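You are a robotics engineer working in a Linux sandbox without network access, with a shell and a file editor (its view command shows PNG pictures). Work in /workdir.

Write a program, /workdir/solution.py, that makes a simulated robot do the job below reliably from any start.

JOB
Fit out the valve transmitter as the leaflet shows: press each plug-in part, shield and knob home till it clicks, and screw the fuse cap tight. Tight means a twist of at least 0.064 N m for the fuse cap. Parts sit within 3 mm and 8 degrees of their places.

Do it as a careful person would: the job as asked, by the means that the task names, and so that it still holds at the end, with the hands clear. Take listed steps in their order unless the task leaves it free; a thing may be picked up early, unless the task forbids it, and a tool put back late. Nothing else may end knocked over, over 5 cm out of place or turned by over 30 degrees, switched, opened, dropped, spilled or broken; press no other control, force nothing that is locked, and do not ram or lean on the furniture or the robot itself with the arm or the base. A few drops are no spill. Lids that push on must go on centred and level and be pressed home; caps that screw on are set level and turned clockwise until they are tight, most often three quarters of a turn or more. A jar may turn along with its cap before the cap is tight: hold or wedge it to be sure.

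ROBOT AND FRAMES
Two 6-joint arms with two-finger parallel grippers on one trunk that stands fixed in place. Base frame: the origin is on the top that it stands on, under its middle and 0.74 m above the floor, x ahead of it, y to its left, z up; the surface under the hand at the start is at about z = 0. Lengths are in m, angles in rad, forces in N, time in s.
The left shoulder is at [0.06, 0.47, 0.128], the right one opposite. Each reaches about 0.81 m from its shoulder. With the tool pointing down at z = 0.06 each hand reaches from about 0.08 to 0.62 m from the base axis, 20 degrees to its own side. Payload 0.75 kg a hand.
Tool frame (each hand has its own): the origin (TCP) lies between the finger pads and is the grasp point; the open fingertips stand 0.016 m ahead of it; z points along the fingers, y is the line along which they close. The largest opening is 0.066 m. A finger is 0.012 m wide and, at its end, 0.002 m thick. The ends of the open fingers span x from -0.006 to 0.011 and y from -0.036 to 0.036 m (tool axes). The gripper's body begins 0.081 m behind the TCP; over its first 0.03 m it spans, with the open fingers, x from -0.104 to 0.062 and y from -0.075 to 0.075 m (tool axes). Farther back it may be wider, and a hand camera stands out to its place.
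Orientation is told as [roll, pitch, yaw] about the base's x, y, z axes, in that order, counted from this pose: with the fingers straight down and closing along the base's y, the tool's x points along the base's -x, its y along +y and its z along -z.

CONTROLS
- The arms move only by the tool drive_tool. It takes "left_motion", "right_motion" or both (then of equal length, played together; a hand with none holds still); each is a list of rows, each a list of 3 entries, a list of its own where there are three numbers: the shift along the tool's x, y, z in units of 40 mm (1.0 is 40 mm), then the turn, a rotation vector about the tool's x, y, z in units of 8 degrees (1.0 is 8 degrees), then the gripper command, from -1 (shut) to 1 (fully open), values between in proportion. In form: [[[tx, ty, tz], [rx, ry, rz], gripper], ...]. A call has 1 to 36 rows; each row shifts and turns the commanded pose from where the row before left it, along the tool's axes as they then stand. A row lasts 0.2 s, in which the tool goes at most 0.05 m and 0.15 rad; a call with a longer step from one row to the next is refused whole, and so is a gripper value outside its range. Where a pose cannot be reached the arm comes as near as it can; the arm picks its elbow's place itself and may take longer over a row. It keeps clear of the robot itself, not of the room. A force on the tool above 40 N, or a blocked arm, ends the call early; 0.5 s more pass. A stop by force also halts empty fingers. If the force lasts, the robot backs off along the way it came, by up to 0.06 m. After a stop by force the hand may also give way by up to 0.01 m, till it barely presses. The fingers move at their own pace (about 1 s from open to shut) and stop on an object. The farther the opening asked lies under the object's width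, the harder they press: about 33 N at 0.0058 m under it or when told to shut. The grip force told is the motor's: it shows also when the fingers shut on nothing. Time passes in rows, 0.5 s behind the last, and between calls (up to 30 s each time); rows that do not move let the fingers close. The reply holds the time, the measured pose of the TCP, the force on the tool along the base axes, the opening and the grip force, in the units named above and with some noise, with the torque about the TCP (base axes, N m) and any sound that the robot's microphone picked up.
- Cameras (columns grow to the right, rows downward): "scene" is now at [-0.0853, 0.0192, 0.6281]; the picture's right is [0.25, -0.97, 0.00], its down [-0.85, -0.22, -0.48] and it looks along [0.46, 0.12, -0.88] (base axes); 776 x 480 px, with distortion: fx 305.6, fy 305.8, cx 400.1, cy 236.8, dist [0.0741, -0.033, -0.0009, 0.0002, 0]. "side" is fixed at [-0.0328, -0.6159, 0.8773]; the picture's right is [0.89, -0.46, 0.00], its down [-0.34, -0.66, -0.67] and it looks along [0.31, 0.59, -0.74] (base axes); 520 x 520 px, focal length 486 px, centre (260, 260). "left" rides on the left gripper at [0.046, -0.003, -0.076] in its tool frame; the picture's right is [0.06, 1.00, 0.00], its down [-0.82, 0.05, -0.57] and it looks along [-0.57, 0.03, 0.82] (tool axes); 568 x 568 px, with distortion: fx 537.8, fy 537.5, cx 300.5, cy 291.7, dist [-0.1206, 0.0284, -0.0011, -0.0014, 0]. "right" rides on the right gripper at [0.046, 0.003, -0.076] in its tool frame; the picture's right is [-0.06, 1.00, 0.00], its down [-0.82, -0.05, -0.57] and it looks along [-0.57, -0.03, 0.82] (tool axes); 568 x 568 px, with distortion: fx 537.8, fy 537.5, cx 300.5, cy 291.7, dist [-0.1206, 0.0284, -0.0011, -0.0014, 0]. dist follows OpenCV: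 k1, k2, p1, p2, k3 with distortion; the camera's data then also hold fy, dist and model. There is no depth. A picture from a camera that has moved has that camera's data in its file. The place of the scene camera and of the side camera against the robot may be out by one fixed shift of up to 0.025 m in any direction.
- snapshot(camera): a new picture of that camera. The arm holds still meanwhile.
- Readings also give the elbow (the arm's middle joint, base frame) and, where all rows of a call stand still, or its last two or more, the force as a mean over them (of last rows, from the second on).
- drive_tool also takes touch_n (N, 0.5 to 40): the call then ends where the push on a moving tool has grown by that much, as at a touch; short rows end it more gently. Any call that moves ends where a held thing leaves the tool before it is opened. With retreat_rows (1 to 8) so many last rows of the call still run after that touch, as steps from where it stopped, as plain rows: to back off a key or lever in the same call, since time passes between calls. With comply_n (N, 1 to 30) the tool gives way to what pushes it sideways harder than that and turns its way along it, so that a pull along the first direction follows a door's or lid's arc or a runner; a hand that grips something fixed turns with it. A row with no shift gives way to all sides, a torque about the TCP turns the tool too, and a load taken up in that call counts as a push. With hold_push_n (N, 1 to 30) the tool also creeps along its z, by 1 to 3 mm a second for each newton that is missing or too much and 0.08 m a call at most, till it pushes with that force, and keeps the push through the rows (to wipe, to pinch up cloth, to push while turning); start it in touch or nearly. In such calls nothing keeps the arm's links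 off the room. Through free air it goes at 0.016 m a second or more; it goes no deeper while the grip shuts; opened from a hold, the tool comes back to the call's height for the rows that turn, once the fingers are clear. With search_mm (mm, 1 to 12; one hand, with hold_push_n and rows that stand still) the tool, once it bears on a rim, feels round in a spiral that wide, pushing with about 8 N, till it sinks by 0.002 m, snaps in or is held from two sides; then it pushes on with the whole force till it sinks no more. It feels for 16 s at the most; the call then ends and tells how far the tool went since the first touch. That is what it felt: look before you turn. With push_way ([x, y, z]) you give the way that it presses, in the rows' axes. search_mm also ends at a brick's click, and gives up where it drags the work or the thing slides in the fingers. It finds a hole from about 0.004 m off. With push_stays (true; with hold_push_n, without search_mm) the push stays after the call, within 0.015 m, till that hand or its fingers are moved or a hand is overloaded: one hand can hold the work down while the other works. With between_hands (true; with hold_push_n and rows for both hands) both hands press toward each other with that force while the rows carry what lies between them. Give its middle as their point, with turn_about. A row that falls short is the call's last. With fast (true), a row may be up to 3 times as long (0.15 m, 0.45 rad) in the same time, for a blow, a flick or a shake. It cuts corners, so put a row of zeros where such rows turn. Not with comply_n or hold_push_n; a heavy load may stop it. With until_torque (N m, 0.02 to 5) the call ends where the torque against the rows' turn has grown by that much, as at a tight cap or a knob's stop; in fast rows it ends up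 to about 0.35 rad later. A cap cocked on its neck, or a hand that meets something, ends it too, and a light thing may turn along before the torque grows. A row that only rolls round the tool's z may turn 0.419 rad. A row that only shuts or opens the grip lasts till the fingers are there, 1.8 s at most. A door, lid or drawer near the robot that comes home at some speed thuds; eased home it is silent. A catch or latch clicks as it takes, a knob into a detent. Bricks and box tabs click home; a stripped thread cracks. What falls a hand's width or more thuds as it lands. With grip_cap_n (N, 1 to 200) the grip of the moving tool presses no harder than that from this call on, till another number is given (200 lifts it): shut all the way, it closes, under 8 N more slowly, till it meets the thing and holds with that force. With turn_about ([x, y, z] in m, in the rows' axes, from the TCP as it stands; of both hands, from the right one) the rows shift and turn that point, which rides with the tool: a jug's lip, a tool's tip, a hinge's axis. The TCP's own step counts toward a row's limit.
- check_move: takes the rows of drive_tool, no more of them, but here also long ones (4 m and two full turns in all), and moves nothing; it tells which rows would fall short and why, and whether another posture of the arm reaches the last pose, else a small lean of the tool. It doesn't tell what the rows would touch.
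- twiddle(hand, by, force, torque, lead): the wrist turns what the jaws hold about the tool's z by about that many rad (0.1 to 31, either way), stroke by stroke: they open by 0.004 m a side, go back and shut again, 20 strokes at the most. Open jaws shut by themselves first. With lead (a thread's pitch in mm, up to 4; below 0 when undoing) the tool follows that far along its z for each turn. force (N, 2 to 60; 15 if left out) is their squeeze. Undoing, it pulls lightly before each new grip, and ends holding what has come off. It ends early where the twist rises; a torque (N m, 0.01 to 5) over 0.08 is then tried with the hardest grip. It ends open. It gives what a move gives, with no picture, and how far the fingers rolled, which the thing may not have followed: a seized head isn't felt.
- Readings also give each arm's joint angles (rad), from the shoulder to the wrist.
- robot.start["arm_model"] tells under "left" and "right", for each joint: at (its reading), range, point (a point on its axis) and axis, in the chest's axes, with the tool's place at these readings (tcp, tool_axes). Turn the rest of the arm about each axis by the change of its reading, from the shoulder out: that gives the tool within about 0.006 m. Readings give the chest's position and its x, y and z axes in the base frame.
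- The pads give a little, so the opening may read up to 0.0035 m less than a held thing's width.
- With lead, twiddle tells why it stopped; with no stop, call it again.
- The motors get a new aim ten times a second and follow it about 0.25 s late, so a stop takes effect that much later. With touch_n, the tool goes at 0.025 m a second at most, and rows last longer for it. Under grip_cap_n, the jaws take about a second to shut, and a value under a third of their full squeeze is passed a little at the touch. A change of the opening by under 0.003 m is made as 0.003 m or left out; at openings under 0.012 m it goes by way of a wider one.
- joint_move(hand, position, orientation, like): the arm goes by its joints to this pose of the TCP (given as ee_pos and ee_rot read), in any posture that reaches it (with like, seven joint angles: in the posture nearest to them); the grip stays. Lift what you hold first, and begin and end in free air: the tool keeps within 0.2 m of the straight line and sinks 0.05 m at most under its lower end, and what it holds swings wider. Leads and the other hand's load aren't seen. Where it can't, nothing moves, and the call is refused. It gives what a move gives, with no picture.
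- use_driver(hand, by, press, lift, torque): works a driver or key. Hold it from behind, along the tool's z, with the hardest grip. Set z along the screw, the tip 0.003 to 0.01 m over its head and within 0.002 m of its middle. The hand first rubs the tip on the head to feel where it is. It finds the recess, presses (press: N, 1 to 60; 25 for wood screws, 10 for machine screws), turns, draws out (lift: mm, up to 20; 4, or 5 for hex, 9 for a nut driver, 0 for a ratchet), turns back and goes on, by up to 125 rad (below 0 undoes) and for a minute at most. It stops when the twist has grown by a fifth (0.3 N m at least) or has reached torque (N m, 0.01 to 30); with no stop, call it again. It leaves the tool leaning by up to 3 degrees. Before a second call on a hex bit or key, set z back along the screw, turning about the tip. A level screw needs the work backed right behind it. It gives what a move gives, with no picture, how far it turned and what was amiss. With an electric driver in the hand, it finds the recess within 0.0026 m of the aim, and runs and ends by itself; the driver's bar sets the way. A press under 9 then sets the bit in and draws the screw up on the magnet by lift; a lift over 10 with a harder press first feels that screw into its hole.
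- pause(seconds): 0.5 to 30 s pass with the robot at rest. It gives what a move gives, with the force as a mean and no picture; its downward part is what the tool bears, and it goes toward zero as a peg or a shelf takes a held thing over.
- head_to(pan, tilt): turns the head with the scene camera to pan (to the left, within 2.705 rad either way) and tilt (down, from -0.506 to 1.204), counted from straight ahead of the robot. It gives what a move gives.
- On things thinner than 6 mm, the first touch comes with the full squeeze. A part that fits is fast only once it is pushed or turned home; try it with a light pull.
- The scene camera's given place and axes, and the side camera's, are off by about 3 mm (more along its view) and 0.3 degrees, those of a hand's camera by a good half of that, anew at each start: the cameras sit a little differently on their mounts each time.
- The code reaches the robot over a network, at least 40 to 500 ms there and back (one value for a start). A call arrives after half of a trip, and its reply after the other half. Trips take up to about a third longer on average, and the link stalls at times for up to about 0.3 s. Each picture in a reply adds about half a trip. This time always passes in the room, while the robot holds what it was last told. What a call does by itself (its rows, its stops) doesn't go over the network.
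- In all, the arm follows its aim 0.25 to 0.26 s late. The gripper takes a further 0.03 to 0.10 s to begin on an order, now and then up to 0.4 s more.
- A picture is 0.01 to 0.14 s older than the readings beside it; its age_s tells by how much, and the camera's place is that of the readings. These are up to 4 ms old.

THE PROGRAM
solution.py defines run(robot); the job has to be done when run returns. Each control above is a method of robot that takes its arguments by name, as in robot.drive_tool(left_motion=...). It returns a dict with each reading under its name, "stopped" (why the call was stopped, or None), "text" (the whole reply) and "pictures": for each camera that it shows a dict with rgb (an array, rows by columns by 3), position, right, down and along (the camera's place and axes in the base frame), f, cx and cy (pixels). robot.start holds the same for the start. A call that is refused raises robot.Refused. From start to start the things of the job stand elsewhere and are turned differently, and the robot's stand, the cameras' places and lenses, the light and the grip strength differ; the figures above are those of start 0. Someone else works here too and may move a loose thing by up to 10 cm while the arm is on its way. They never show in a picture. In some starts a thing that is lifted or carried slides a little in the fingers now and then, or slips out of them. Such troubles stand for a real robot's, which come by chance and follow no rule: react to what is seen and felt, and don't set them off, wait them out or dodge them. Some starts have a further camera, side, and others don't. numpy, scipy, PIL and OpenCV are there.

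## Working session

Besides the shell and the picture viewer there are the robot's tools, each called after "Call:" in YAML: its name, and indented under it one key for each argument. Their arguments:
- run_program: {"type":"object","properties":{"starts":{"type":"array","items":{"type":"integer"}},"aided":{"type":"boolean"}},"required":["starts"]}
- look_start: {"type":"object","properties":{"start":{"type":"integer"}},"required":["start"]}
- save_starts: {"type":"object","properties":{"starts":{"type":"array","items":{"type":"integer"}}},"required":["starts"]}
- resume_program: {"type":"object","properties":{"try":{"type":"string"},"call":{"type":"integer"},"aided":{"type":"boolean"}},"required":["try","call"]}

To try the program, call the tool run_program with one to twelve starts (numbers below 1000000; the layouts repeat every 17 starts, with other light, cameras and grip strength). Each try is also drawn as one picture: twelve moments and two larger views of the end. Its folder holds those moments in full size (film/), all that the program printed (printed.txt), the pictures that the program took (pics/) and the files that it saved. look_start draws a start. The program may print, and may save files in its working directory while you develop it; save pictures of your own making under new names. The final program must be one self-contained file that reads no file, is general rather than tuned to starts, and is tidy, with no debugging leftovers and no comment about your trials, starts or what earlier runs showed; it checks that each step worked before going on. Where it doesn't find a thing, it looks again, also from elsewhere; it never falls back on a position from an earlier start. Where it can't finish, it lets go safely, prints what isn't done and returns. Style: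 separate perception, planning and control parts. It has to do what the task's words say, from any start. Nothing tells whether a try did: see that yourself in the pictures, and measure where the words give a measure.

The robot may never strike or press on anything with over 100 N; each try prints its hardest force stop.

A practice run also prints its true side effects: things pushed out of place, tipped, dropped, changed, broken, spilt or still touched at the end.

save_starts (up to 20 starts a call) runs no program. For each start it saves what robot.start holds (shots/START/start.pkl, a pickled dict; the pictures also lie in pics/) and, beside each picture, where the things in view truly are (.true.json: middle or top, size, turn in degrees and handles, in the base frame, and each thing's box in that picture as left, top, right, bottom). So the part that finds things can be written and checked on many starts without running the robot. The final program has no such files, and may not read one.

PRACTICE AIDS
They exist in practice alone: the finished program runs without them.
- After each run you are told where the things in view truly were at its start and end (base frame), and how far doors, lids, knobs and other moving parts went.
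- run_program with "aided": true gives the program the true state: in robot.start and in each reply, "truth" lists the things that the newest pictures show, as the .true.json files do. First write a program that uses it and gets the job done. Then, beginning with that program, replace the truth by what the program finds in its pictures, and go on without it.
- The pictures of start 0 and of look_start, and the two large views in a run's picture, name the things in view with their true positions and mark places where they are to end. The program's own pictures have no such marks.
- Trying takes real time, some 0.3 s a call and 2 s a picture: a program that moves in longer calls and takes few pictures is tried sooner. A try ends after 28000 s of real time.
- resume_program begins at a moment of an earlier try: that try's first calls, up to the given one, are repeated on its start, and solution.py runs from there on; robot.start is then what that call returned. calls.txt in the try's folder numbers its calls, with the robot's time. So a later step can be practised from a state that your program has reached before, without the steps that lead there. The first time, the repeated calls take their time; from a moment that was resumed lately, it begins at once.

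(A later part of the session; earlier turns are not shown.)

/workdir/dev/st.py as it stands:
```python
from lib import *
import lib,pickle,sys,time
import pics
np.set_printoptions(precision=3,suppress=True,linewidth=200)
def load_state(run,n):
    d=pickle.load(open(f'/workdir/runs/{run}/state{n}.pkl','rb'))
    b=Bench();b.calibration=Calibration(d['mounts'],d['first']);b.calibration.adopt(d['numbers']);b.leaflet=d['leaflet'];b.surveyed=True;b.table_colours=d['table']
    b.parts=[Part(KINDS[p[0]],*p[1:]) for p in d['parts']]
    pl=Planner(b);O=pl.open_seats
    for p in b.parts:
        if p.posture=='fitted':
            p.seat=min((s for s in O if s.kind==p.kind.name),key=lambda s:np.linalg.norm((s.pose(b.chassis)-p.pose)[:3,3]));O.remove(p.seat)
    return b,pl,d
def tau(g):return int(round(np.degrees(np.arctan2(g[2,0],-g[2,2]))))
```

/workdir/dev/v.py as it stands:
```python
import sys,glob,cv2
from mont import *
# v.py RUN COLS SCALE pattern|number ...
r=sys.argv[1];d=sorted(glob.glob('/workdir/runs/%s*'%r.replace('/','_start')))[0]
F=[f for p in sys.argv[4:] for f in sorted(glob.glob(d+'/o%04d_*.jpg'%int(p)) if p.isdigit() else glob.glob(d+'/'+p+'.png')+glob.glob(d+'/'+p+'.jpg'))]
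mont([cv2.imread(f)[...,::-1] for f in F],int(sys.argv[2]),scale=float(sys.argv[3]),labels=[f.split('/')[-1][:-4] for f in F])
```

```bash
cd /workdir && cat src/i_detect.py; cat dev/job.py; cat dev/t54.py
```

```text
# ======================================================================
# Perception: measuring a part
# ======================================================================

VIEW_SLACK = np.array([0.0004] * 3 + [0.002] * 3)
LEAST_EVIDENCE = 0.3
# How far a part may be from where it was last seen: shifts and turns in the base frame.
ON_TABLE = (0.003, 0.003, 0.0008, 0.008, 0.008, 0.04)
IN_RACK = (0.002, 0.002, 0.0008, 0.1, 0.1, 0.06)
# How well the kinds with faint edges match as a rule.
USUAL_MATCH = {"coil": 0.56, "output valve": 0.54, "cooler": 0.56, "small valve": 0.44, "fuse": 0.45}


def pose_prior(kind, pose, frame, spread):
    """What is known of a part's pose, in its own frame, if it may be off by a spread in another frame."""
    carry = adjoint(inverse(frame) @ pose)
    return carry.T @ np.diag(np.asarray(spread, float) ** -2) @ carry + np.diag([0] * 5 + [1e8 * kind.is_round])


def resting_prior(part, reach=0.004, turn=0.1):
    return pose_prior(part.kind, part.pose, shift(*part.middle), (reach, reach, 0.0008, 0.008, 0.008, turn))


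def fit_views(pictures, outline, guess, prior, widths, screens=(), slack=VIEW_SLACK):
    """Fits one pose to several pictures, each of which may be a little off; gives it and how each picture sees it."""
    own_prior = np.diag(slack ** -2)
    pose, errors = guess, np.zeros((len(pictures), 6))

    def as_seen():
        return [p.pose @ from_vector(error) @ inverse(p.pose) @ pose for p, error in zip(pictures, errors)]

    for width in widths:
        views = []
        for index, (picture, seen) in enumerate(zip(pictures, as_seen())):
            match = EdgeMatch(picture, outline, seen, width * picture.sharpness(seen), screens)
            if match.count >= 8:
                views.append((index, match, adjoint(inverse(seen) @ picture.pose)))
        drift, change, steps = to_vector(inverse(guess) @ pose), np.zeros(6), np.zeros_like(errors)
        for _ in range(3):
            matrix, vector, solvers = prior.copy(), -prior @ drift, []
            for index, match, carry in views:
                information, pull, _ = match.equations(change + carry @ steps[index])
                own = np.linalg.inv(carry.T @ information @ carry + own_prior)
                own_pull, link = carry.T @ pull - own_prior @ errors[index], information @ carry
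                matrix += information - link @ own @ link.T
                vector += pull - link @ own @ own_pull
                solvers.append((index, own, own_pull, link))
            change = np.linalg.solve(matrix, vector)
            for index, own, own_pull, link in solvers:
                steps[index] = own @ (own_pull - link.T @ change)
        pose, errors = pose @ from_vector(change), errors + steps
    return pose, as_seen()


def edge_evidence(picture, outline, pose, screens=()):
    """For each edge point in sight, how clearly the picture has a like edge there, from 0 to 1; and its direction."""
    _, pixels, tangents = edge_samples(picture, outline, pose, screens)
    if not len(pixels):
        return np.zeros(0), np.zeros(0, int)
    normals = np.c_[-tangents[:, 1], tangents[:, 0]]
    grid = np.stack(np.meshgrid(np.arange(-2, 3), (-1.5, 0, 1.5)), -1).reshape(-1, 2)
    patches = sample_image(picture.tones, pixels[:, None] + grid[:, :1] * normals[:, None] + grid[:, 1:] * tangents[:, None])
    patches = patches.reshape(-1, 3, 5, 3)
    across = np.linalg.norm((patches[:, :, 2:] - patches[:, :, :-2]).mean(1), axis=2).max(1) / 2
    along = np.linalg.norm((patches[:, 2, 1:4] - patches[:, 0, 1:4]).mean(1), axis=1) / 3
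    edge = np.maximum(across - 2 * along - 0.4, 0)
    return edge / (edge + 2.5), direction_bins(tangents)


def mean_evidence(picture, outline, pose, screens=()):
    return np.r_[edge_evidence(picture, outline, pose, screens)[0], np.zeros(15)].mean()


def colour_features(rgb):
    red, green, blue = np.moveaxis(np.log(rgb.astype(np.float32) + 4), -1, 0)
    return np.stack([red - green, blue - green, (red + green + blue) / 3], -1)


def colour_match(features, colour):
    return np.exp(-0.25 * (((features - np.float32(colour[0])) / np.float32(colour[1])) ** 2).sum(-1))


def seen_colours(picture, kind, pose, screens):
    """The colour, against the table's, of each coloured stretch of a part; nan where it is out of sight."""
    eye = (inverse(pose) @ picture.pose[:, 3])[:3]
    colours = np.full((len(kind.colours), 3), np.nan)
    for row, (bottom, top, _) in zip(colours, kind.colours):
        grid = np.meshgrid(*[np.linspace(-0.45, 0.45, 3) * half for half in kind.half], np.linspace(bottom, top, 4))
        points = np.stack(grid, -1).reshape(-1, 3) * MM
        if abs(pose[Z, Z]) < 0.7:
            points[:, :2] += 0.6 * unit(eye[:2]) * kind.half * MM
        world = move_points(pose, points)
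        pixels = picture.project(world)
        shows = picture.shows(pixels) & ~screened(world, picture.pose[:3, 3], screens)
        if shows.mean() > 0.6:
            row[:] = np.median(colour_features(sample_image(picture.rgb, pixels[None, shows])[0]), 0) - picture.table
    return colours


def best_pictures(pictures, point, screens, count):
    """The pictures that show a point best."""
    showing = [p for p in pictures if p.shows(p.project(point), 25) and (inverse(p.pose) @ np.r_[point, 1])[Z] > 0.03
               and not screened(point[None], p.pose[:3, 3], screens)[0]]
    return sorted(showing, key=lambda p: np.linalg.norm(p.pose[:3, 3] - point))[:count]


def outline_match(kind, pictures, poses, screens):
    """How well a part's edges are borne out, with those of every direction in every picture having their say."""
    found = [edge_evidence(picture, kind.outline, pose, screens) for picture, pose in zip(pictures, poses)]
    groups = [evidence[ways // 2 == way] for evidence, ways in found for way in range(4) if (ways // 2 == way).sum() >= 3]
    if not groups:
        return 0.0
    counts = np.array([len(group) for group in groups])
    level = np.exp(np.average(np.log([group.mean() + 0.03 for group in groups]), weights=np.sqrt(counts)))
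    return level * counts.sum() / (counts.sum() + 30)


def likeness(kind, pictures, poses, screens):
    """How well a part matches the pictures, each with its own pose of the part; about 1 for a part in plain view."""
    colours = [seen_colours(picture, kind, pose, screens) for picture, pose in zip(pictures, poses)]
    matches = []
    for index, (_, _, colour) in enumerate(kind.colours):
        found = [row[index] for row in colours if not np.isnan(row[index, 0])]
        matches.append(colour_match(np.median(found, 0), colour) if found else 0.4)
    return float(outline_match(kind, pictures, poses, screens) * np.mean(matches) ** 0.5 / USUAL_MATCH.get(kind.name, 0.62))


def appraise(part, pictures, screens, widths=(2.5, 1.6, 1)):
    """Refines the pose of a part on the table, and scores how well it matches."""
    pictures = best_pictures(pictures, part.middle, screens, 5)
    part.pose, seen = fit_views(pictures, part.kind.outline, part.pose, resting_prior(part), widths, screens)
    part.score = likeness(part.kind, pictures, seen, screens)
    return part


def slid_to(part, pose):
    """Where a part comes by sliding and turning on the table, as near to a pose as that goes."""
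    middle = shift(*part.middle)
    change = to_vector(inverse(middle) @ pose @ inverse(part.pose) @ middle)
    return middle @ shift(*change[:2]) @ spin(Z, change[5]) @ inverse(middle) @ part.pose


def slid_guesses(picture, part, screens, reach=0.012, count=3):
    """The likeliest poses of a part that may have slid and turned on the table."""
    maps, middle = edge_maps(picture, 3), shift(*part.middle)
    steps = np.arange(-reach, reach + 1e-6, 0.001)
    slides = np.stack(np.meshgrid(steps, steps, 0), -1).reshape(-1, 3)
    guesses = []
    for turn in [0] if part.kind.is_round and part.is_upright else np.arange(-32, 33, 4) * DEG:
        guess = middle @ spin(Z, turn) @ inverse(middle) @ part.pose
        points, _, tangents = edge_samples(picture, part.kind.outline, guess, screens)
        pixels = picture.project(move_points(guess, points) + slides[:, None])
        cells = (np.clip(pixels, 0, picture.size - 3) / 3).astype(int)
        found = np.where(picture.shows(pixels), maps[direction_bins(tangents), cells[..., 1], cells[..., 0]], 0.15)
        scores = found.sum(1) / (len(points) + 20)
        guesses.append((scores.max(), shift(*slides[scores.argmax()]) @ guess))
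    return [guess for _, guess in sorted(guesses, key=lambda pair: -pair[0])[:count]]


def track(picture, part, screens):
    """Measures a part near where it is expected, unless it has clearly slid; gives its pose and edge evidence."""
    kind, middle, results = part.kind, shift(*part.middle), []
    for index, guess in enumerate([part.pose] + slid_guesses(picture, part, screens)):
        prior = pose_prior(kind, guess, middle, IN_RACK if part.posture == "racked" else ON_TABLE)
        widths = (2, 1.4, 1) if index else (4, 3, 2, 1.4, 1)
        seen = fit_views([picture], kind.outline, guess, prior, widths, screens)[1][0]
        evidence = mean_evidence(picture, kind.outline, seen, screens)
        results.append((evidence - 0.06 * bool(index), seen, evidence))
    trace("   track", np.array([r[2] for r in results]) * 100, [to_vector(inverse(middle) @ r[1] @ inverse(part.pose) @ middle)[[0, 1, 5]] * (1e3, 1e3, 57) for r in results])
    return max(results, key=lambda result: result[0])[1:]


def relocate(part, pictures, screens):
    """A part as it best matches close pictures, in which it may be some way from where it was thought to be."""
    guesses = [part.pose] + [slid_to(part, track(picture, part, screens)[0]) for picture in pictures]
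    return max((appraise(replace(part, pose=guess), pictures, screens) for guess in guesses), key=lambda seen: seen.score)


# ======================================================================
# Perception: finding parts on the table
# ======================================================================

CELL = 0.0015
LEAST_SCORE, SURE_SCORE = 0.45, 0.72
LEVELS = np.array([0, 5, 10, 15, 20, 30, 38]) * MM


class TopView:
    """Edges and colours of many pictures, laid together on level planes over a patch of the table."""

    def __init__(self, pictures, low, high, screens, is_open):
        self.low = np.array(low)
        self.x, self.y = np.meshgrid(*[np.arange(a, b, CELL) for a, b in zip(low, high)])
        self.is_open = is_open(np.stack([self.x, self.y, np.full_like(self.x, 0.005)], -1))
        edges = np.zeros((len(LEVELS), 8) + self.x.shape, np.float32)
        colours = np.zeros((len(LEVELS),) + self.x.shape + (3,), np.float32)
        weights = np.full((len(LEVELS),) + self.x.shape, 1e-3, np.float32)
        for picture in pictures:
            for level, height in enumerate(LEVELS):
                window, pixels, weight = self.coverage(picture, height, screens)
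                if window is not None:
                    edges[level][(slice(None),) + window] += weight * oriented_edges(sample_image(picture.tones, pixels))
                    features = colour_features(sample_image(picture.rgb, pixels)) - picture.table
                    colours[level][window] += weight[..., None] * features
                    weights[level][window] += weight
        self.edges = edges / (weights[:, None] + 0.25)
        self.colours = colours / weights[..., None]

    def coverage(self, picture, height, screens):
        """The cells that a picture shows at a height: their window, their pixels and how well they are seen."""
        coarse = np.stack(np.broadcast_arrays(self.x[::4, ::4], self.y[::4, ::4], height), -1)
        eye = picture.pose[:3, 3]
        steep = unit(eye - coarse)[..., Z]
        shows = picture.shows(picture.project(coarse)) & (steep > 0.6) & ((coarse - eye) @ picture.pose[:3, Z] > 0.03)
        shows[shows] = ~screened(coarse[shows], eye, screens)
        if not shows.any():
            return None, None, None
        rows, columns = np.nonzero(shows)
        window = np.s_[4 * rows.min():4 * rows.max() + 1, 4 * columns.min():4 * columns.max() + 1]
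        pixels = picture.project(np.stack(np.broadcast_arrays(self.x[window], self.y[window], height), -1))
        weight = np.kron(shows * steep ** 4, np.ones((4, 4)))[window] * picture.shows(pixels)
        return window, pixels, cv2.erode(weight.astype(np.float32), np.ones((3, 3)))

    def summed(self, maps, offsets):
        """For each cell, the mean of what the maps hold at the offsets from it."""
        total = np.zeros(self.x.shape, np.float32)
        rows, columns = total.shape
        for image, (dx, dy) in zip(maps, np.round(offsets / CELL).astype(int)):
            total[max(-dy, 0):rows - max(dy, 0), max(-dx, 0):columns - max(dx, 0)] += \
                image[max(dy, 0):rows + min(dy, 0), max(dx, 0):columns + min(dx, 0)]
        return total / len(offsets)

    def scores(self, kind, pose, tints):
        """How much each cell looks like the middle of a part in this pose."""
        points, directions = kind.outline.seen_from((inverse(pose) @ (0, 0, 5, 1))[:3])
        points, directions = move_points(pose, points), directions @ pose[:3, :3].T
        kept = np.flatnonzero(np.abs(directions[:, Z]) < 0.8)
        kept = kept[::max(len(kept) // 45, 1)]
        levels, ways = np.abs(points[kept, Z:] - LEVELS).argmin(1), direction_bins(directions[kept, :2])
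        edge = self.summed([self.edges[level, way] for level, way in zip(levels, ways)], points[kept, :2])
        spots = [(tint, (pose @ (0, 0, z * MM, 1))[:2]) for tint, (bottom, top, _) in zip(tints, kind.colours)
                 for z in np.linspace(bottom, top, 3)]
        tint = self.summed([image for image, _ in spots], np.array([offset for _, offset in spots]))
        return edge * np.sqrt(tint + 0.05)

    def candidates(self, kind, posture, count):
        """The likeliest places of a kind of part in a posture."""
        rest = resting_pose(kind, posture)
        upright = abs(rest[Z, Z]) > 0.7
        level = np.abs((kind.height if upright else 2 * rest[Z, 3] / MM - 2) * MM - LEVELS).argmin()
        tints = [cv2.blur(colour_match(self.colours[level], colour), (3, 3)) for _, _, colour in kind.colours]
        turns = [0.0] if upright and kind.is_round else np.arange(0, 360, 6 if kind.height > 55 else 10) * DEG
        best, best_turn = np.zeros(self.x.shape, np.float32), np.zeros(self.x.shape)
        for turn in turns:
            scores = self.scores(kind, spin(Z, turn) @ rest, tints) * self.is_open
            best_turn[scores > best] = turn
            best = np.maximum(best, scores)
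        found = []
        for _ in range(count):
            cell = np.unravel_index(best.argmax(), best.shape)
            pose = shift(self.x[cell], self.y[cell]) @ spin(Z, best_turn[cell]) @ rest
            found.append(Part(kind, pose, posture, float(best[cell])))
            best[np.hypot(self.x - self.x[cell], self.y - self.y[cell]) < 0.012] = 0
        return found

    def leave_out(self, part):
        points = np.stack([self.x, self.y, np.full_like(self.x, part.middle[Z])], -1)
        self.is_open &= part.solids()[0].distance(points) > 0.003


def marks_evidence(pictures, kind, pose, screens):
    """The summed evidence for a part's one-ended details, and the number of points that it rests on."""
    prior = pose_prior(kind, pose, pose, [0.001] * 3 + [0.01] * 3)
    seen = fit_views(pictures, kind.outline, pose, prior, (1.2, 0.8), screens)[1]
    evidence = np.concatenate([edge_evidence(p, kind.marks, view, screens)[0] for p, view in zip(pictures, seen)])
    return evidence.sum(), len(evidence)


def way_round_merit(part, pictures, screens):
    """A part's score, raised by the one-ended details that are seen and lowered by those that should be but are not."""
    near = best_pictures(pictures, part.middle, screens, 5)
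    if part.kind.marks is None or not near:
        return part.score / 2 - 0.1 * (part.posture == "upside down")
    total, count = marks_evidence(near, part.kind, part.pose, screens)
    return part.score / 2 + (total - 0.14 * count) / (count + 10)


def turned_round(part):
    """The part end for end, about the middle of its body and, if it lies, about that of its whole length."""
    kind, upright = part.kind, part.is_upright
    posture = {"standing": "upside down", "upside down": "standing"}.get(part.posture, part.posture)
    turn = spin(X if upright else int(np.abs(part.pose[Z, :2]).argmax()), np.pi)
    return [Part(kind, part.pose @ shift(z=length * MM) @ turn, posture)
            for length in {kind.height, kind.height - kind.pins * (not upright)}]


def right_way_round(part, pictures, screens):
    """Of a part and the same part turned end for end, the one that matches better, and by how much."""
    given = appraise(Part(part.kind, part.pose, part.posture), pictures, screens)
    turned = max((appraise(other, pictures, screens) for other in turned_round(part)), key=lambda other: other.score)
    lead = way_round_merit(given, pictures, screens) - way_round_merit(turned, pictures, screens)
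    trace("   way round", part.kind.name, lead, given.score, turned.score)
    return given if lead > 0 else turned, lead


def find_parts(view, pictures, bench, any_posture):
    """Looks for the parts that are lacking on the bench, the biggest first."""
    found, known, lacking, screens = [], bench.parts, bench.lacking(), bench.screens()
    for part in known:
        view.leave_out(part)
    for kind in sorted((KINDS[name] for name in lacking), key=lambda k: -k.bulk):
        postures = postures_of(kind) if any_posture else postures_of(kind)[:1]
        candidates = [appraise(candidate, pictures, screens) for posture in postures
                      for candidate in view.candidates(kind, posture, lacking[kind.name] + (6 if kind.bulk < 1500 else 2))]
        chosen, phantoms = [], [phantom for phantom in bench.phantoms if phantom.kind is kind]
        for part in sorted(candidates, key=lambda candidate: 0.1 * (candidate.posture != postures[0]) - candidate.score):
            clashes = any(part.overlaps(other) for other in known + found + chosen)
            clashes |= any(np.linalg.norm(part.middle - phantom.middle) < 0.005 for phantom in phantoms)
            if part.score > LEAST_SCORE and not clashes and len(chosen) < lacking[kind.name]:
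                if part.posture != "standing" or kind.lies:
                    part, lead = right_way_round(part, pictures, screens)
                    part.certainty = min(abs(lead), 0.9) * (kind.name != "shield")
                chosen.append(part)
                view.leave_out(part)
        found += chosen
    return found
import sys,pickle,os,traceback;sys.path.insert(0,'/workdir/dev')
_N=[0,0,None];_T=[None];_run=run;_t0=_time.process_time()
class _Rec:
    def __init__(s,robot):s.r=robot;s.Refused=robot.Refused;s.start=robot.start
    def __getattr__(s,n):
        f=getattr(s.r,n)
        def g(**kw):
            _N[0]+=1;r=f(**kw);_N[2]=r.get('time',_N[2]);_T[0]=r.get('truth',_T[0]);return r
        return g
_trace=trace
def _pack(p):return dict(jpg=cv2.imencode('.png',p.rgb)[1] if False else None,n=p.n,pose=p.pose,side=p.side,read_q=p.read_q,opening=p.opening,table=p.table,lens=p.lens,dist=p.distortion)
_init=Picture.__init__
def _pinit(s,*a,**k):_init(s,*a,**k);s.n=_N[0]
Picture.__init__=_pinit
def trace(*a):
    if a[0]=='PIC':
        for p in a[2]:
            im=(255*(p.rgb/255)**0.7).astype('u1');im[p.blocked]=im[p.blocked]//2+np.array([0,0,60],'u1')
            for (o,W),col in zip(a[3],((0,255,0),(255,0,255),(255,255,0))):
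                if o is not None:
                    for u in edge_samples(p,o,W)[1]:cv2.circle(im,tuple(np.round(u*16).astype(int)),14,col,-1,cv2.LINE_AA,4)
            cv2.imwrite('o%04d_%s.jpg'%(p.n,a[1]),im[...,::-1])
            if a[1] in('ref','held','pre') and _T[0]:
                t=_truth(KINDS[_N[1]],a[3][0][1])
                if t:_trace('   TRUE',a[1],'#%d'%p.n,t[0]*1e3,t[1:],np.degrees(np.arccos(a[3][0][1][2,2])))
            pickle.dump((_pack(p),a[1],[W for _,W in a[3]],_N[1],_T[0]),open('pics.pkl','ab'))
    elif a[0]=='NO MOVE':
        _trace(*a);_N.append(0)
        if len(_N)>4 and _J:raise Trouble('dev abort')
    elif a[0]=='HEARD':
        if a[1]:_trace('   HEARD',*a[1])
    elif a[0]=='MOVE':
        m=a[1];g=m.grasp;_N[1]=m.part.kind.name
        _trace('MOVE #%d t=%s'%(_N[0],_N[2]),m.part.kind.name,m.part.posture,m.part.middle*1e3,m.side,'tau',int(round(np.degrees(np.arctan2(g[2,0],-g[2,2])))),g[:3,3]*1e3,'->',m.place.posture,m.end.pose[:3,3]*1e3,'cost',m.cost,m.start.opening*1e3,m.end.opening*1e3,'cpu %.0f'%(_time.process_time()-_t0))
    elif a[0]=='STEP':
        j=a[1];b=j.bench;c=b.calibration;O=j.planner.open_seats;n=19-len(O);_N[1]=O[0].kind;_trace('STEP',n,O[0].kind,'#%d'%_N[0],'clicks',j.crew.unexplained_clicks())
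        pickle.dump(dict(call=_N[0],n=n,mounts=c.given_mounts,first=c.first_chassis,numbers=c.numbers,leaflet=b.leaflet,table=b.table_colours,parts=[(p.kind.name,p.pose,p.posture,p.score,p.certainty) for p in b.parts],arms={s:(r.lags,r.lag_doubt,r.aim,r.grip) for s,r in j.crew.arms.items()}),open('state%d.pkl'%n,'wb'))
    else:
        _trace(*a)
        if 0 and _J and _T[0] and a[0].strip() in('sink','press','hover','OUTCOME','let go') and 'crystal' in _N[1]:
            _J[0].crew.robot.snapshot(camera='scene');T=_T[0];T=T['things'] if isinstance(T,dict) else T
            _trace('      truth',[(t['centre'],t.get('tilt'),t['yaw']) for t in T if t['name']==_N[1]])
_J=[]
def restore(j,robot,path):
    d=pickle.load(open('/workdir/runs/'+path,'rb'));b=j.bench;_N[0]=d['call'];_J.append(j)
    b.calibration=Calibration(d['mounts'],d['first']);b.calibration.adopt(d['numbers']);b.leaflet=d['leaflet'];b.table_colours=d['table'];b.surveyed=True
    b.parts=[Part(KINDS[p[0]],*p[1:]) for p in d['parts']]
    for p in b.parts:
        p.score=1
        if p.kind.name=='fuse' and p.posture!='fitted':p.certainty=0
    O=j.planner.open_seats;j.all=list(O)
    for p in b.parts:
        if p.posture=='fitted':
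            p.seat=min((s for s in O if s.kind==p.kind.name),key=lambda s:np.linalg.norm((s.pose(b.chassis)-p.pose)[:3,3]));O.remove(p.seat);j.crew.arms['left'].clicks+=p.seat.clicks
    for s,r in j.crew.arms.items():
        r.lags,r.lag_doubt,r.aim,r.grip=d['arms'][s];r.offsets=b.calibration.offsets[s];r.kinematics=b.calibration.kinematics[s];j.crew.snap(s)
def run(robot):
    robot=_Rec(robot);R=open('/workdir/dev/resume.txt').read().split() if os.path.exists('/workdir/dev/resume.txt') else []
    if R:
        Job.survey=lambda j:restore(j,robot,R[0])
        if len(R)>1:
            global MOST_MOVES;MOST_MOVES=4;fo=Job.fit_one
            def fit_one(j,name):
                try:return fo(j,name)
                except Trouble as t:
                    _trace('GIVE UP',t);p=Part(KINDS[name],np.eye(4),'fitted',seat=j.planner.open_seats[0]);j.bench.parts=[q for q in j.bench.parts if not(q.seat and q.posture!='fitted')];j.bench.last_seen.clear();return p
            Job.fit_one=fit_one;Crew.search=lambda *a,**k:None
            sv=Job.survey
            def survey(j):sv(j);j.planner.open_seats[:]=[j.all[int(i)] for i in R[1:]]
            Job.survey=survey
    try:_run(robot)
    except Exception:_trace(traceback.format_exc());print('CRASH',traceback.format_exc()[-300:])
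    _trace('END #%d'%_N[0],_N[2],'cpu %.0f'%(_time.process_time()-_t0))

_NAMES={'coil':'tank coil','cooler':'anode cooler','fuse':'cartridge fuse','relay':'antenna relay','shield':'valve shield'}
def _truth(kind,pose):
    T=_T[0]
    if not T:return None
    T=T['things'] if isinstance(T,dict) else T
    c=(pose@(0,0,(kind.height-kind.pins)/2*MM,1))[:3];n=_NAMES.get(kind.name,kind.name)
    L=[t for t in T if n in t['name'] and np.linalg.norm(t['centre']-c)<0.04]
    if not L:return None
    t=min(L,key=lambda t:np.linalg.norm(t['centre']-c));return np.array(t['centre'])-c,t.get('tilt'),t['yaw']
from st import *
import glob,os
from collections import defaultdict
NAMES={'coil':'tank coil','cooler':'anode cooler','fuse':'cartridge fuse','relay':'antenna relay','shield':'valve shield'}
def held(run):
    """(picture, kind, tool, pose before (tool frame), pose after, tag, truth error)"""
    c,_=pics.state(run);prev=None;kinds={}
    moves=[(int(l.split()[1][1:]),' '.join(l.split('[')[0].split()[3:])) for l in open(f'/workdir/runs/{run}/out.txt') if l.startswith('MOVE')]
    for m,tag,poses,name,T in pics.records(run):
        if tag not in('ref','held'):continue
        p=pics.picture(run,m)
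        if p is None:continue
        side=m['side'];tool=c.kinematics[side].tool(m['read_q']+c.offsets[side]);kind=KINDS[name];W=poses[0];err=None
        if T:
            TT=T['things'] if isinstance(T,dict) else T;cc=(W@(0,0,(kind.height-kind.pins)/2*MM,1))[:3];n=NAMES.get(name,name)
            L=[t for t in TT if n in t['name'] and np.linalg.norm(t['centre']-cc)<0.05]
            if L:t=min(L,key=lambda t:np.linalg.norm(t['centre']-cc));err=(np.linalg.norm(t['centre']-cc)*1e3,abs((t.get('tilt') or 0)-np.degrees(np.arccos(W[2,2]))))
        yield p,kind,tool,prev,W,tag,err
        prev=(p,tool,W)
if __name__=='__main__':
  S=defaultdict(list)
  for run in sys.argv[1:]:
    for p,kind,tool,prev,W,tag,err in held(run):
        l=likeness(kind,[p],[W],());e=mean_evidence(p,kind.outline,W);o=outline_match(kind,[p],[W],())
        if err and (err[0]>12 or err[1]>6):print(run,p.n,kind.name,'WRONG',round(l,2),round(e,2),round(o,2),np.round(err))
        else:S[kind.name].append((l,e,o))
  for k,v in S.items():
    v=np.array(v);print(k,len(v),*[np.percentile(v[:,i],[0,5,25,50]).round(2) for i in range(3)])
```

```bash
cd /workdir && grep -n "STEP 11" -A45 runs/037_start48/out.txt | cut -c1-170 | grep -v "sink\|travel" | head -50; cd dev && python v.py 037_start48 4 0.6 596 602 611 617 2>&1 | tail -3; ls ../runs/037_start48 | grep "^o06"
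```

```text
582:STEP 11 relay #569 clicks 0
586-   track [71.2 71.2 70.4 71.3] [array([-0.3, -0.3,  0.1]), array([-0.3, -0.3,  0.1]), array([-0.3, -0.4,  0.7]), array([-0.4, -0.2, -0.4])]
587-   track [70.2 70.2 69.7 66.6] [array([-0.1, -0.3, -0.1]), array([-0.1, -0.3, -0.1]), array([-0. , -0.4, -0.8]), array([-0.4,  0. , -3. ])]
588-   way round relay 0.199 0.926 0.527
589-   examine relay 0.926 2
590-MOVE #574 t=1366.4 relay lying [122.4 202.6  14.7] left tau 100 [5.  0.  2.8] -> lying [446.3 437.7  14. ] cost 26.5 44.0 44.0 cpu 226
592-   track [68.  67.7 62.4 67.9] [array([ 0.2, -0.1,  0.3]), array([ 0.2, -0.1,  0.4]), array([ 0.3, -0.1,  1.1]), array([ 0.2, -0.2, -0.2])]
593-   before grasp 0.68 0.854 [ 0.3 -0.  -0.2  4.8  6.9  0.1]
594-   TRUE pre #576 [ 1.   1.2 -1.1] (90, 170.0) 89.773
595-   settle [ 0.6  0.8 -0.3  1.5  0.6 -0.5] [3.  0.1 1.1 0.6 1.  3.1]
596-   settle [-0.3 -0.2  0.4  1.3  1.6 -1.6] [-0.7  0.4 -2.3 -0.5  3.9  0.7]
597-   shut 27.2 28.0 [-0.3 -0.2  0.4] [-0.1 -0.2  0.4]
598-   in hand 0.667 [ 0.5 -0.1  0.8 -0.8 19.1  0.5]
599-   in hand 0.665 [ 0.5 -0.   0.6 -0.9 18.2  0.5]
600-   TRUE ref #584 [ 1.7  1.3 -2. ] (90, -146.0) 88.789
601-   slide 0.0 [0. 0.] 0.455 0.455 0.455 down [-0.2  1. ]
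602-   in hand 0.645 [-0.3 -0.  -0.1  0.1  4.6  1.1]
603-   TRUE held #586 [ 1.7  1.2 -1.3] (90, 38.0) 88.392
605-   slide 0.0 [0. 0.] 0.239 0.239 0.337 down [-0.2  1. ]
606-   in hand 0.698 [ -1.9   0.1  -0.9  -0.1 -16.6   0.8]
607-   TRUE held #588 [ 2.1 -0.8  0.2] (93, -87.0) 90.855
608-   let go
609-MOVE #595 t=1417.8 relay lying [446.3 419.2  14. ] left tau 35 [ 6.   0.  39.8] -> fitted [284.3 111.2  57. ] cost 15.55 44.0 44.0 cpu 233
611-   track [75.3 75.1 74.6 75.5] [array([ 0.2,  1.2, -0.1]), array([ 0.2,  1.5, -0.1]), array([0.1, 1.6, 0.3]), array([ 0.2,  1.4, -0.3])]
612-   before grasp 0.753 0.494 [ 0.3 -0.2 -1.2 -0.9 -2.4  0.1]
613-   TRUE pre #598 [ 1.5 -0.9 -0.3] (90, -90.0) 90.135
614-   settle [-0.6  0.   0.5  2.5 -1.1  1. ] [-1.2 -1.2  1.8  0.8  2.2 -2.6]
615-   settle [-0.1  0.5 -0.4  3.3  3.3  0.2] [ 0.7  2.5 -0.8  1.   2.3  1.7]
616-   shut 26.9 28.0 [-0.1  0.5 -0.4] [-0.   0.4 -0.3]
617-   in hand 0.508 [ 0.3 -0.   0.1 -0.1  0.4  0. ]
618-   in hand 0.507 [ 0.4 -0.   0.2 -0.1  0.6 -0. ]
619-   TRUE ref #606 [ 1.5 -0.7 -0.7] (90, 154.0) 90.061
620-   slide 0.0 [0. 0.] 0.421 0.421 0.421 down [0.8 0.6]
621-   in hand 0.631 [-0.   0.   0.2  0.1  0.6  0.7]
622-   TRUE held #608 [ 1.9 -0.2 -0.7] (90, 124.0) 89.838
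624-   slide -1.5 [-1.5 10.5] 0.219 0.035 0.225 down [-0.6  0.8]
625-   in hand 0.54 [ 0.9  0.1 -0.1  0.6 -7.4  0.7]
626-   TRUE held #611 [24.2  0.9 15.5] (67, 179.0) 1.175
627-   ADAPT [  2.5  -0.1  -9.1  -0.3 -23.    1.5]
o0606_ref.jpg
o0608_held.jpg
o0611_held.jpg
o0614_held.jpg
o0617_held.jpg
o0655_pre.jpg
o0657_pre.jpg
o0659_pre.jpg
o0661_pre.jpg
o0663_pre.jpg
o0665_pre.jpg
o0667_pre.jpg
o0669_pre.jpg
o0671_pre.jpg
o0673_pre.jpg
o0675_pre.jpg
o0677_pre.jpg
o0679_pre.jpg
o0681_pre.jpg
```

```bash
cd /workdir && cat src/f_vision.py | sed -n 1,199p
```

```text
# ======================================================================
# Perception: pictures, and fitting outlines to them
# ======================================================================

def camera_pose(data):
    axes = np.array([data["right"], data["down"], data["along"]]).T
    return make_pose(Rotation.from_matrix(axes).as_matrix(), data["position"])


class Picture:
    """One picture with its lens; `pose` is the best estimate of where the camera was."""

    def __init__(self, data, side=None, read_q=None, opening=None):
        self.side, self.read_q, self.opening = side, read_q, opening
        self.rgb = np.asarray(data["rgb"])
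        self.pose = camera_pose(data)
        self.lens = np.array([[data["f"], 0, data["cx"]], [0, data.get("fy", data["f"]), data["cy"]], [0, 0, 1]])
        self.distortion = np.array(data.get("dist", np.zeros(5)), float)
        self.size = np.array(self.rgb.shape[1::-1])
        self.blocked = np.zeros(self.rgb.shape[:2], bool)
        self.table = np.zeros(3)
        self._tones = None

    @property
    def tones(self):
        """The colours on a scale on which noise is alike in light and shade."""
        if self._tones is None:
            self._tones = cv2.GaussianBlur(16 * np.sqrt(self.rgb.astype(np.float32) + 6), (0, 0), 0.8)
        return self._tones

    def pixels(self, points):
        """Where points in the camera's frame show."""
        depth = np.maximum(points[..., Z], 1e-3)
        x, y = np.clip(points[..., X] / depth, -1.7, 1.7), np.clip(points[..., Y] / depth, -1.7, 1.7)
        k1, k2, p1, p2, k3 = self.distortion
        r = x * x + y * y
        gain = 1 + r * (k1 + r * (k2 + r * k3))
        bent = np.stack([x * gain + 2 * p1 * x * y + p2 * (r + 2 * x * x),
                         y * gain + 2 * p2 * x * y + p1 * (r + 2 * y * y)], -1)
        return bent * np.diag(self.lens)[:2] + self.lens[:2, 2]

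    def project(self, points):
        """Where points in the base frame show."""
        return self.pixels((points - self.pose[:3, 3]) @ self.pose[:3, :3])

    def sharpness(self, pose):
        """Pixels to the millimetre on a thing, within the range over which edge searches scale with it."""
        return np.clip(self.lens[0, 0] * MM / np.linalg.norm(pose[:3, 3] - self.pose[:3, 3]) / 1.6, 1, 2)

    def shows(self, pixels, border=3):
        """Which pixels are in the picture and not behind the fingers."""
        inside = ((pixels > border) & (pixels < self.size - 1 - border)).all(-1)
        index = np.clip(pixels, 0, self.size - 1).astype(int)
        return inside & ~self.blocked[index[..., 1], index[..., 0]]

    def block_fingers(self, mount, margin=1.2 * MM):
        mask = np.zeros(self.blocked.shape, np.uint8)
        for sign, pair in itertools.product((-1, 1), zip(FINGER, FINGER[1:])):
            corners = np.array([(x, sign * (self.opening / 2 + y), z + margin) for z, least, most, thickness in pair
                                for x in (least - margin, most + margin) for y in (-margin / 2, thickness + margin)])
            seen = move_points(inverse(mount), corners)
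            straight = seen[:, :2] / np.maximum(seen[:, 2:], 0.004)
            rim = cv2.convexHull(straight.astype(np.float32))[:, 0]
            rim = np.clip(np.linspace(rim, np.roll(rim, -1, 0), 8, axis=1).reshape(-1, 2), -0.8, 0.8)
            cv2.fillPoly(mask, [self.pixels(np.c_[rim, np.ones(len(rim))]).round().astype(np.int32)], 1)
        self.blocked = mask > 0


def screened(points, eye, screens, margin=0.5 * MM):
    """Which points are hidden from the eye by the screens, which are (outline, pose) pairs."""
    hidden = np.zeros(len(points), bool)
    for outline, pose in screens:
        into = inverse(pose)
        hidden |= outline.hides(move_points(into, points), into[:3, :3] @ eye + into[:3, 3], -margin)
    return hidden


def edge_samples(picture, outline, pose, screens=()):
    """The visible edge points of a thing: in its own frame, as pixels, and their direction there."""
    eye = inverse(pose) @ picture.pose[:, 3]
    points, directions = outline.seen_from(eye[:3])
    world = move_points(pose, points)
    pixels = picture.project(world)
    shows = picture.shows(pixels) & ((world - picture.pose[:3, 3]) @ picture.pose[:3, Z] > 0.02)
    shows[shows] = ~screened(world[shows], picture.pose[:3, 3], screens)
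    ahead = picture.project(move_points(pose, points[shows] + 1e-4 * directions[shows]))
    return points[shows], pixels[shows], unit(ahead - pixels[shows])


def sample_image(image, pixels):
    pixels = pixels.astype(np.float32)
    return cv2.remap(image, pixels[..., 0], pixels[..., 1], cv2.INTER_LINEAR, borderMode=cv2.BORDER_REPLICATE)


class EdgeMatch:
    """The edges in a picture that lie near those of an outline, and how they pull on its pose."""

    def __init__(self, picture, outline, pose, width, screens=()):
        points, pixels, tangents = edge_samples(picture, outline, pose, screens)
        self.width, self.count = width, len(points)
        if not self.count:
            return
        normals = np.c_[-tangents[:, 1], tangents[:, 0]]
        reach = int(3 * width + 2)
        across = pixels[:, None] + np.arange(-reach - 1, reach + 2)[:, None] * normals[:, None]
        profile = sum(sample_image(picture.tones, across + k * tangents[:, None]) for k in (-1.5, 0, 1.5)) / 3
        slope = np.linalg.norm(profile[:, 2:] - profile[:, :-2], axis=2) / 3.46
        before, here, after = slope[:, :-2], slope[:, 1:-1], slope[:, 2:]
        peak = (here > before) & (here >= after) & (here > 1)
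        nudge = 0.5 * (before - after) / np.minimum(before - 2 * here + after, -1e-6)
        self.offsets = np.arange(-reach + 1, reach) + np.where(peak, nudge, 0)
        self.strengths = np.where(peak, here / (here + 4), 0)
        view = inverse(picture.pose) @ pose
        seen = move_points(view, points)
        pull = np.c_[normals, -(normals * seen[:, :2]).sum(1) / seen[:, Z]] * picture.lens[0, 0] / seen[:, 2:]
        pull = pull @ view[:3, :3]
        self.jacobian = np.c_[pull, np.cross(points, pull)]

    def equations(self, change):
        """Information matrix and vector for a change of pose, and the share of edges that then agree."""
        misses = self.offsets - (self.jacobian @ change)[:, None]
        votes = self.strengths * np.exp(-0.5 * (misses / self.width) ** 2)
        total = votes.sum(1)
        trust = total / (total + 0.08)
        weighted = self.jacobian.T * trust / (2 * self.width) ** 2
        return weighted @ self.jacobian, weighted @ ((votes * self.offsets).sum(1) / (total + 1e-9)), trust.mean()


@dataclass
class Fit:
    pose: np.ndarray
    agreement: float
    count: int
    information: np.ndarray


def fit_outline(picture, outline, guess, spread, widths=(3, 2, 1.5, 1, 0.8), screens=()):
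    """Fits a thing's pose to one picture; spread is how far the guess may be off, in the thing's frame."""
    prior = np.diag(np.asarray(spread, float) ** -2)
    pose = guess
    for width in widths:
        match = EdgeMatch(picture, outline, pose, width, screens)
        if match.count < 8:
            return Fit(guess, 0.0, 0, np.zeros((6, 6)))
        drift, change = to_vector(inverse(guess) @ pose), np.zeros(6)
        for _ in range(5):
            matrix, vector, agreement = match.equations(change)
            change = np.linalg.solve(matrix + prior, vector - prior @ drift)
        pose = pose @ from_vector(change)
    return Fit(pose, agreement, match.count, matrix)


def oriented_edges(tones):
    """For each of eight directions, how much edge runs that way at each pixel."""
    gx, gy = cv2.Sobel(tones, -1, 1, 0) / 8, cv2.Sobel(tones, -1, 0, 1) / 8
    xx, xy, yy = (gx * gx).sum(2), (gx * gy).sum(2), (gy * gy).sum(2)
    maps = []
    for angle in np.arange(8) * np.pi / 8:
        c, s = np.float32(np.cos(angle)), np.float32(np.sin(angle))
        across = np.maximum(c * c * yy - 2 * c * s * xy + s * s * xx, 0)
        edge = np.maximum(np.sqrt(across) - 1.5 * np.sqrt(np.maximum(xx + yy - across, 0)), 0)
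        maps.append(cv2.GaussianBlur(edge / (edge + 8), (0, 0), 0.8))
    return np.array(maps)


def edge_maps(picture, scale):
    """The oriented edges of the shrunk picture."""
    tones = cv2.resize(picture.tones, None, fx=1 / scale, fy=1 / scale, interpolation=cv2.INTER_AREA)
    blocked = cv2.resize(picture.blocked.astype(np.uint8), tones.shape[1::-1]) > 0
    return np.where(blocked, np.float32(0.15), oriented_edges(tones))


def direction_bins(tangents):
    return np.round(np.arctan2(tangents[..., 1], tangents[..., 0]) / np.pi * 8).astype(int) % 8


def search_outline(picture, outline, guesses, reach):
    """Slides the outline over the picture, up to reach pixels from each guess; gives the best pose."""
    half = reach // 2
    maps = np.pad(edge_maps(picture, 2), ((0, 0), (half, half), (half, half)), constant_values=0.15)
    best = (-1, None)
    for guess in guesses:
        points, pixels, tangents = edge_samples(picture, outline, guess)
        if len(points) < 20:
            continue
        cells = np.round(pixels / 2 - 0.25).astype(int)
        score = sum(maps[k, y:y + 2 * half + 1, x:x + 2 * half + 1]
                    for (x, y), k in zip(cells, direction_bins(tangents))) / len(points)
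        if score.max() > best[0]:
            slide = 2 * (np.array(np.unravel_index(score.argmax(), score.shape))[::-1] - half)
            best = (score.max(), (guess, points, pixels + slide))
    if best[1] is None:
        return guesses[0]
    guess, points, pixels = best[1]
    seen = move_points(inverse(picture.pose) @ guess, points)
    _, turn, move = cv2.solvePnP(seen, pixels, picture.lens, picture.distortion, np.zeros(3), np.zeros(3), True)
    return picture.pose @ from_vector(np.r_[move.ravel(), turn.ravel()]) @ inverse(picture.pose) @ guess
```

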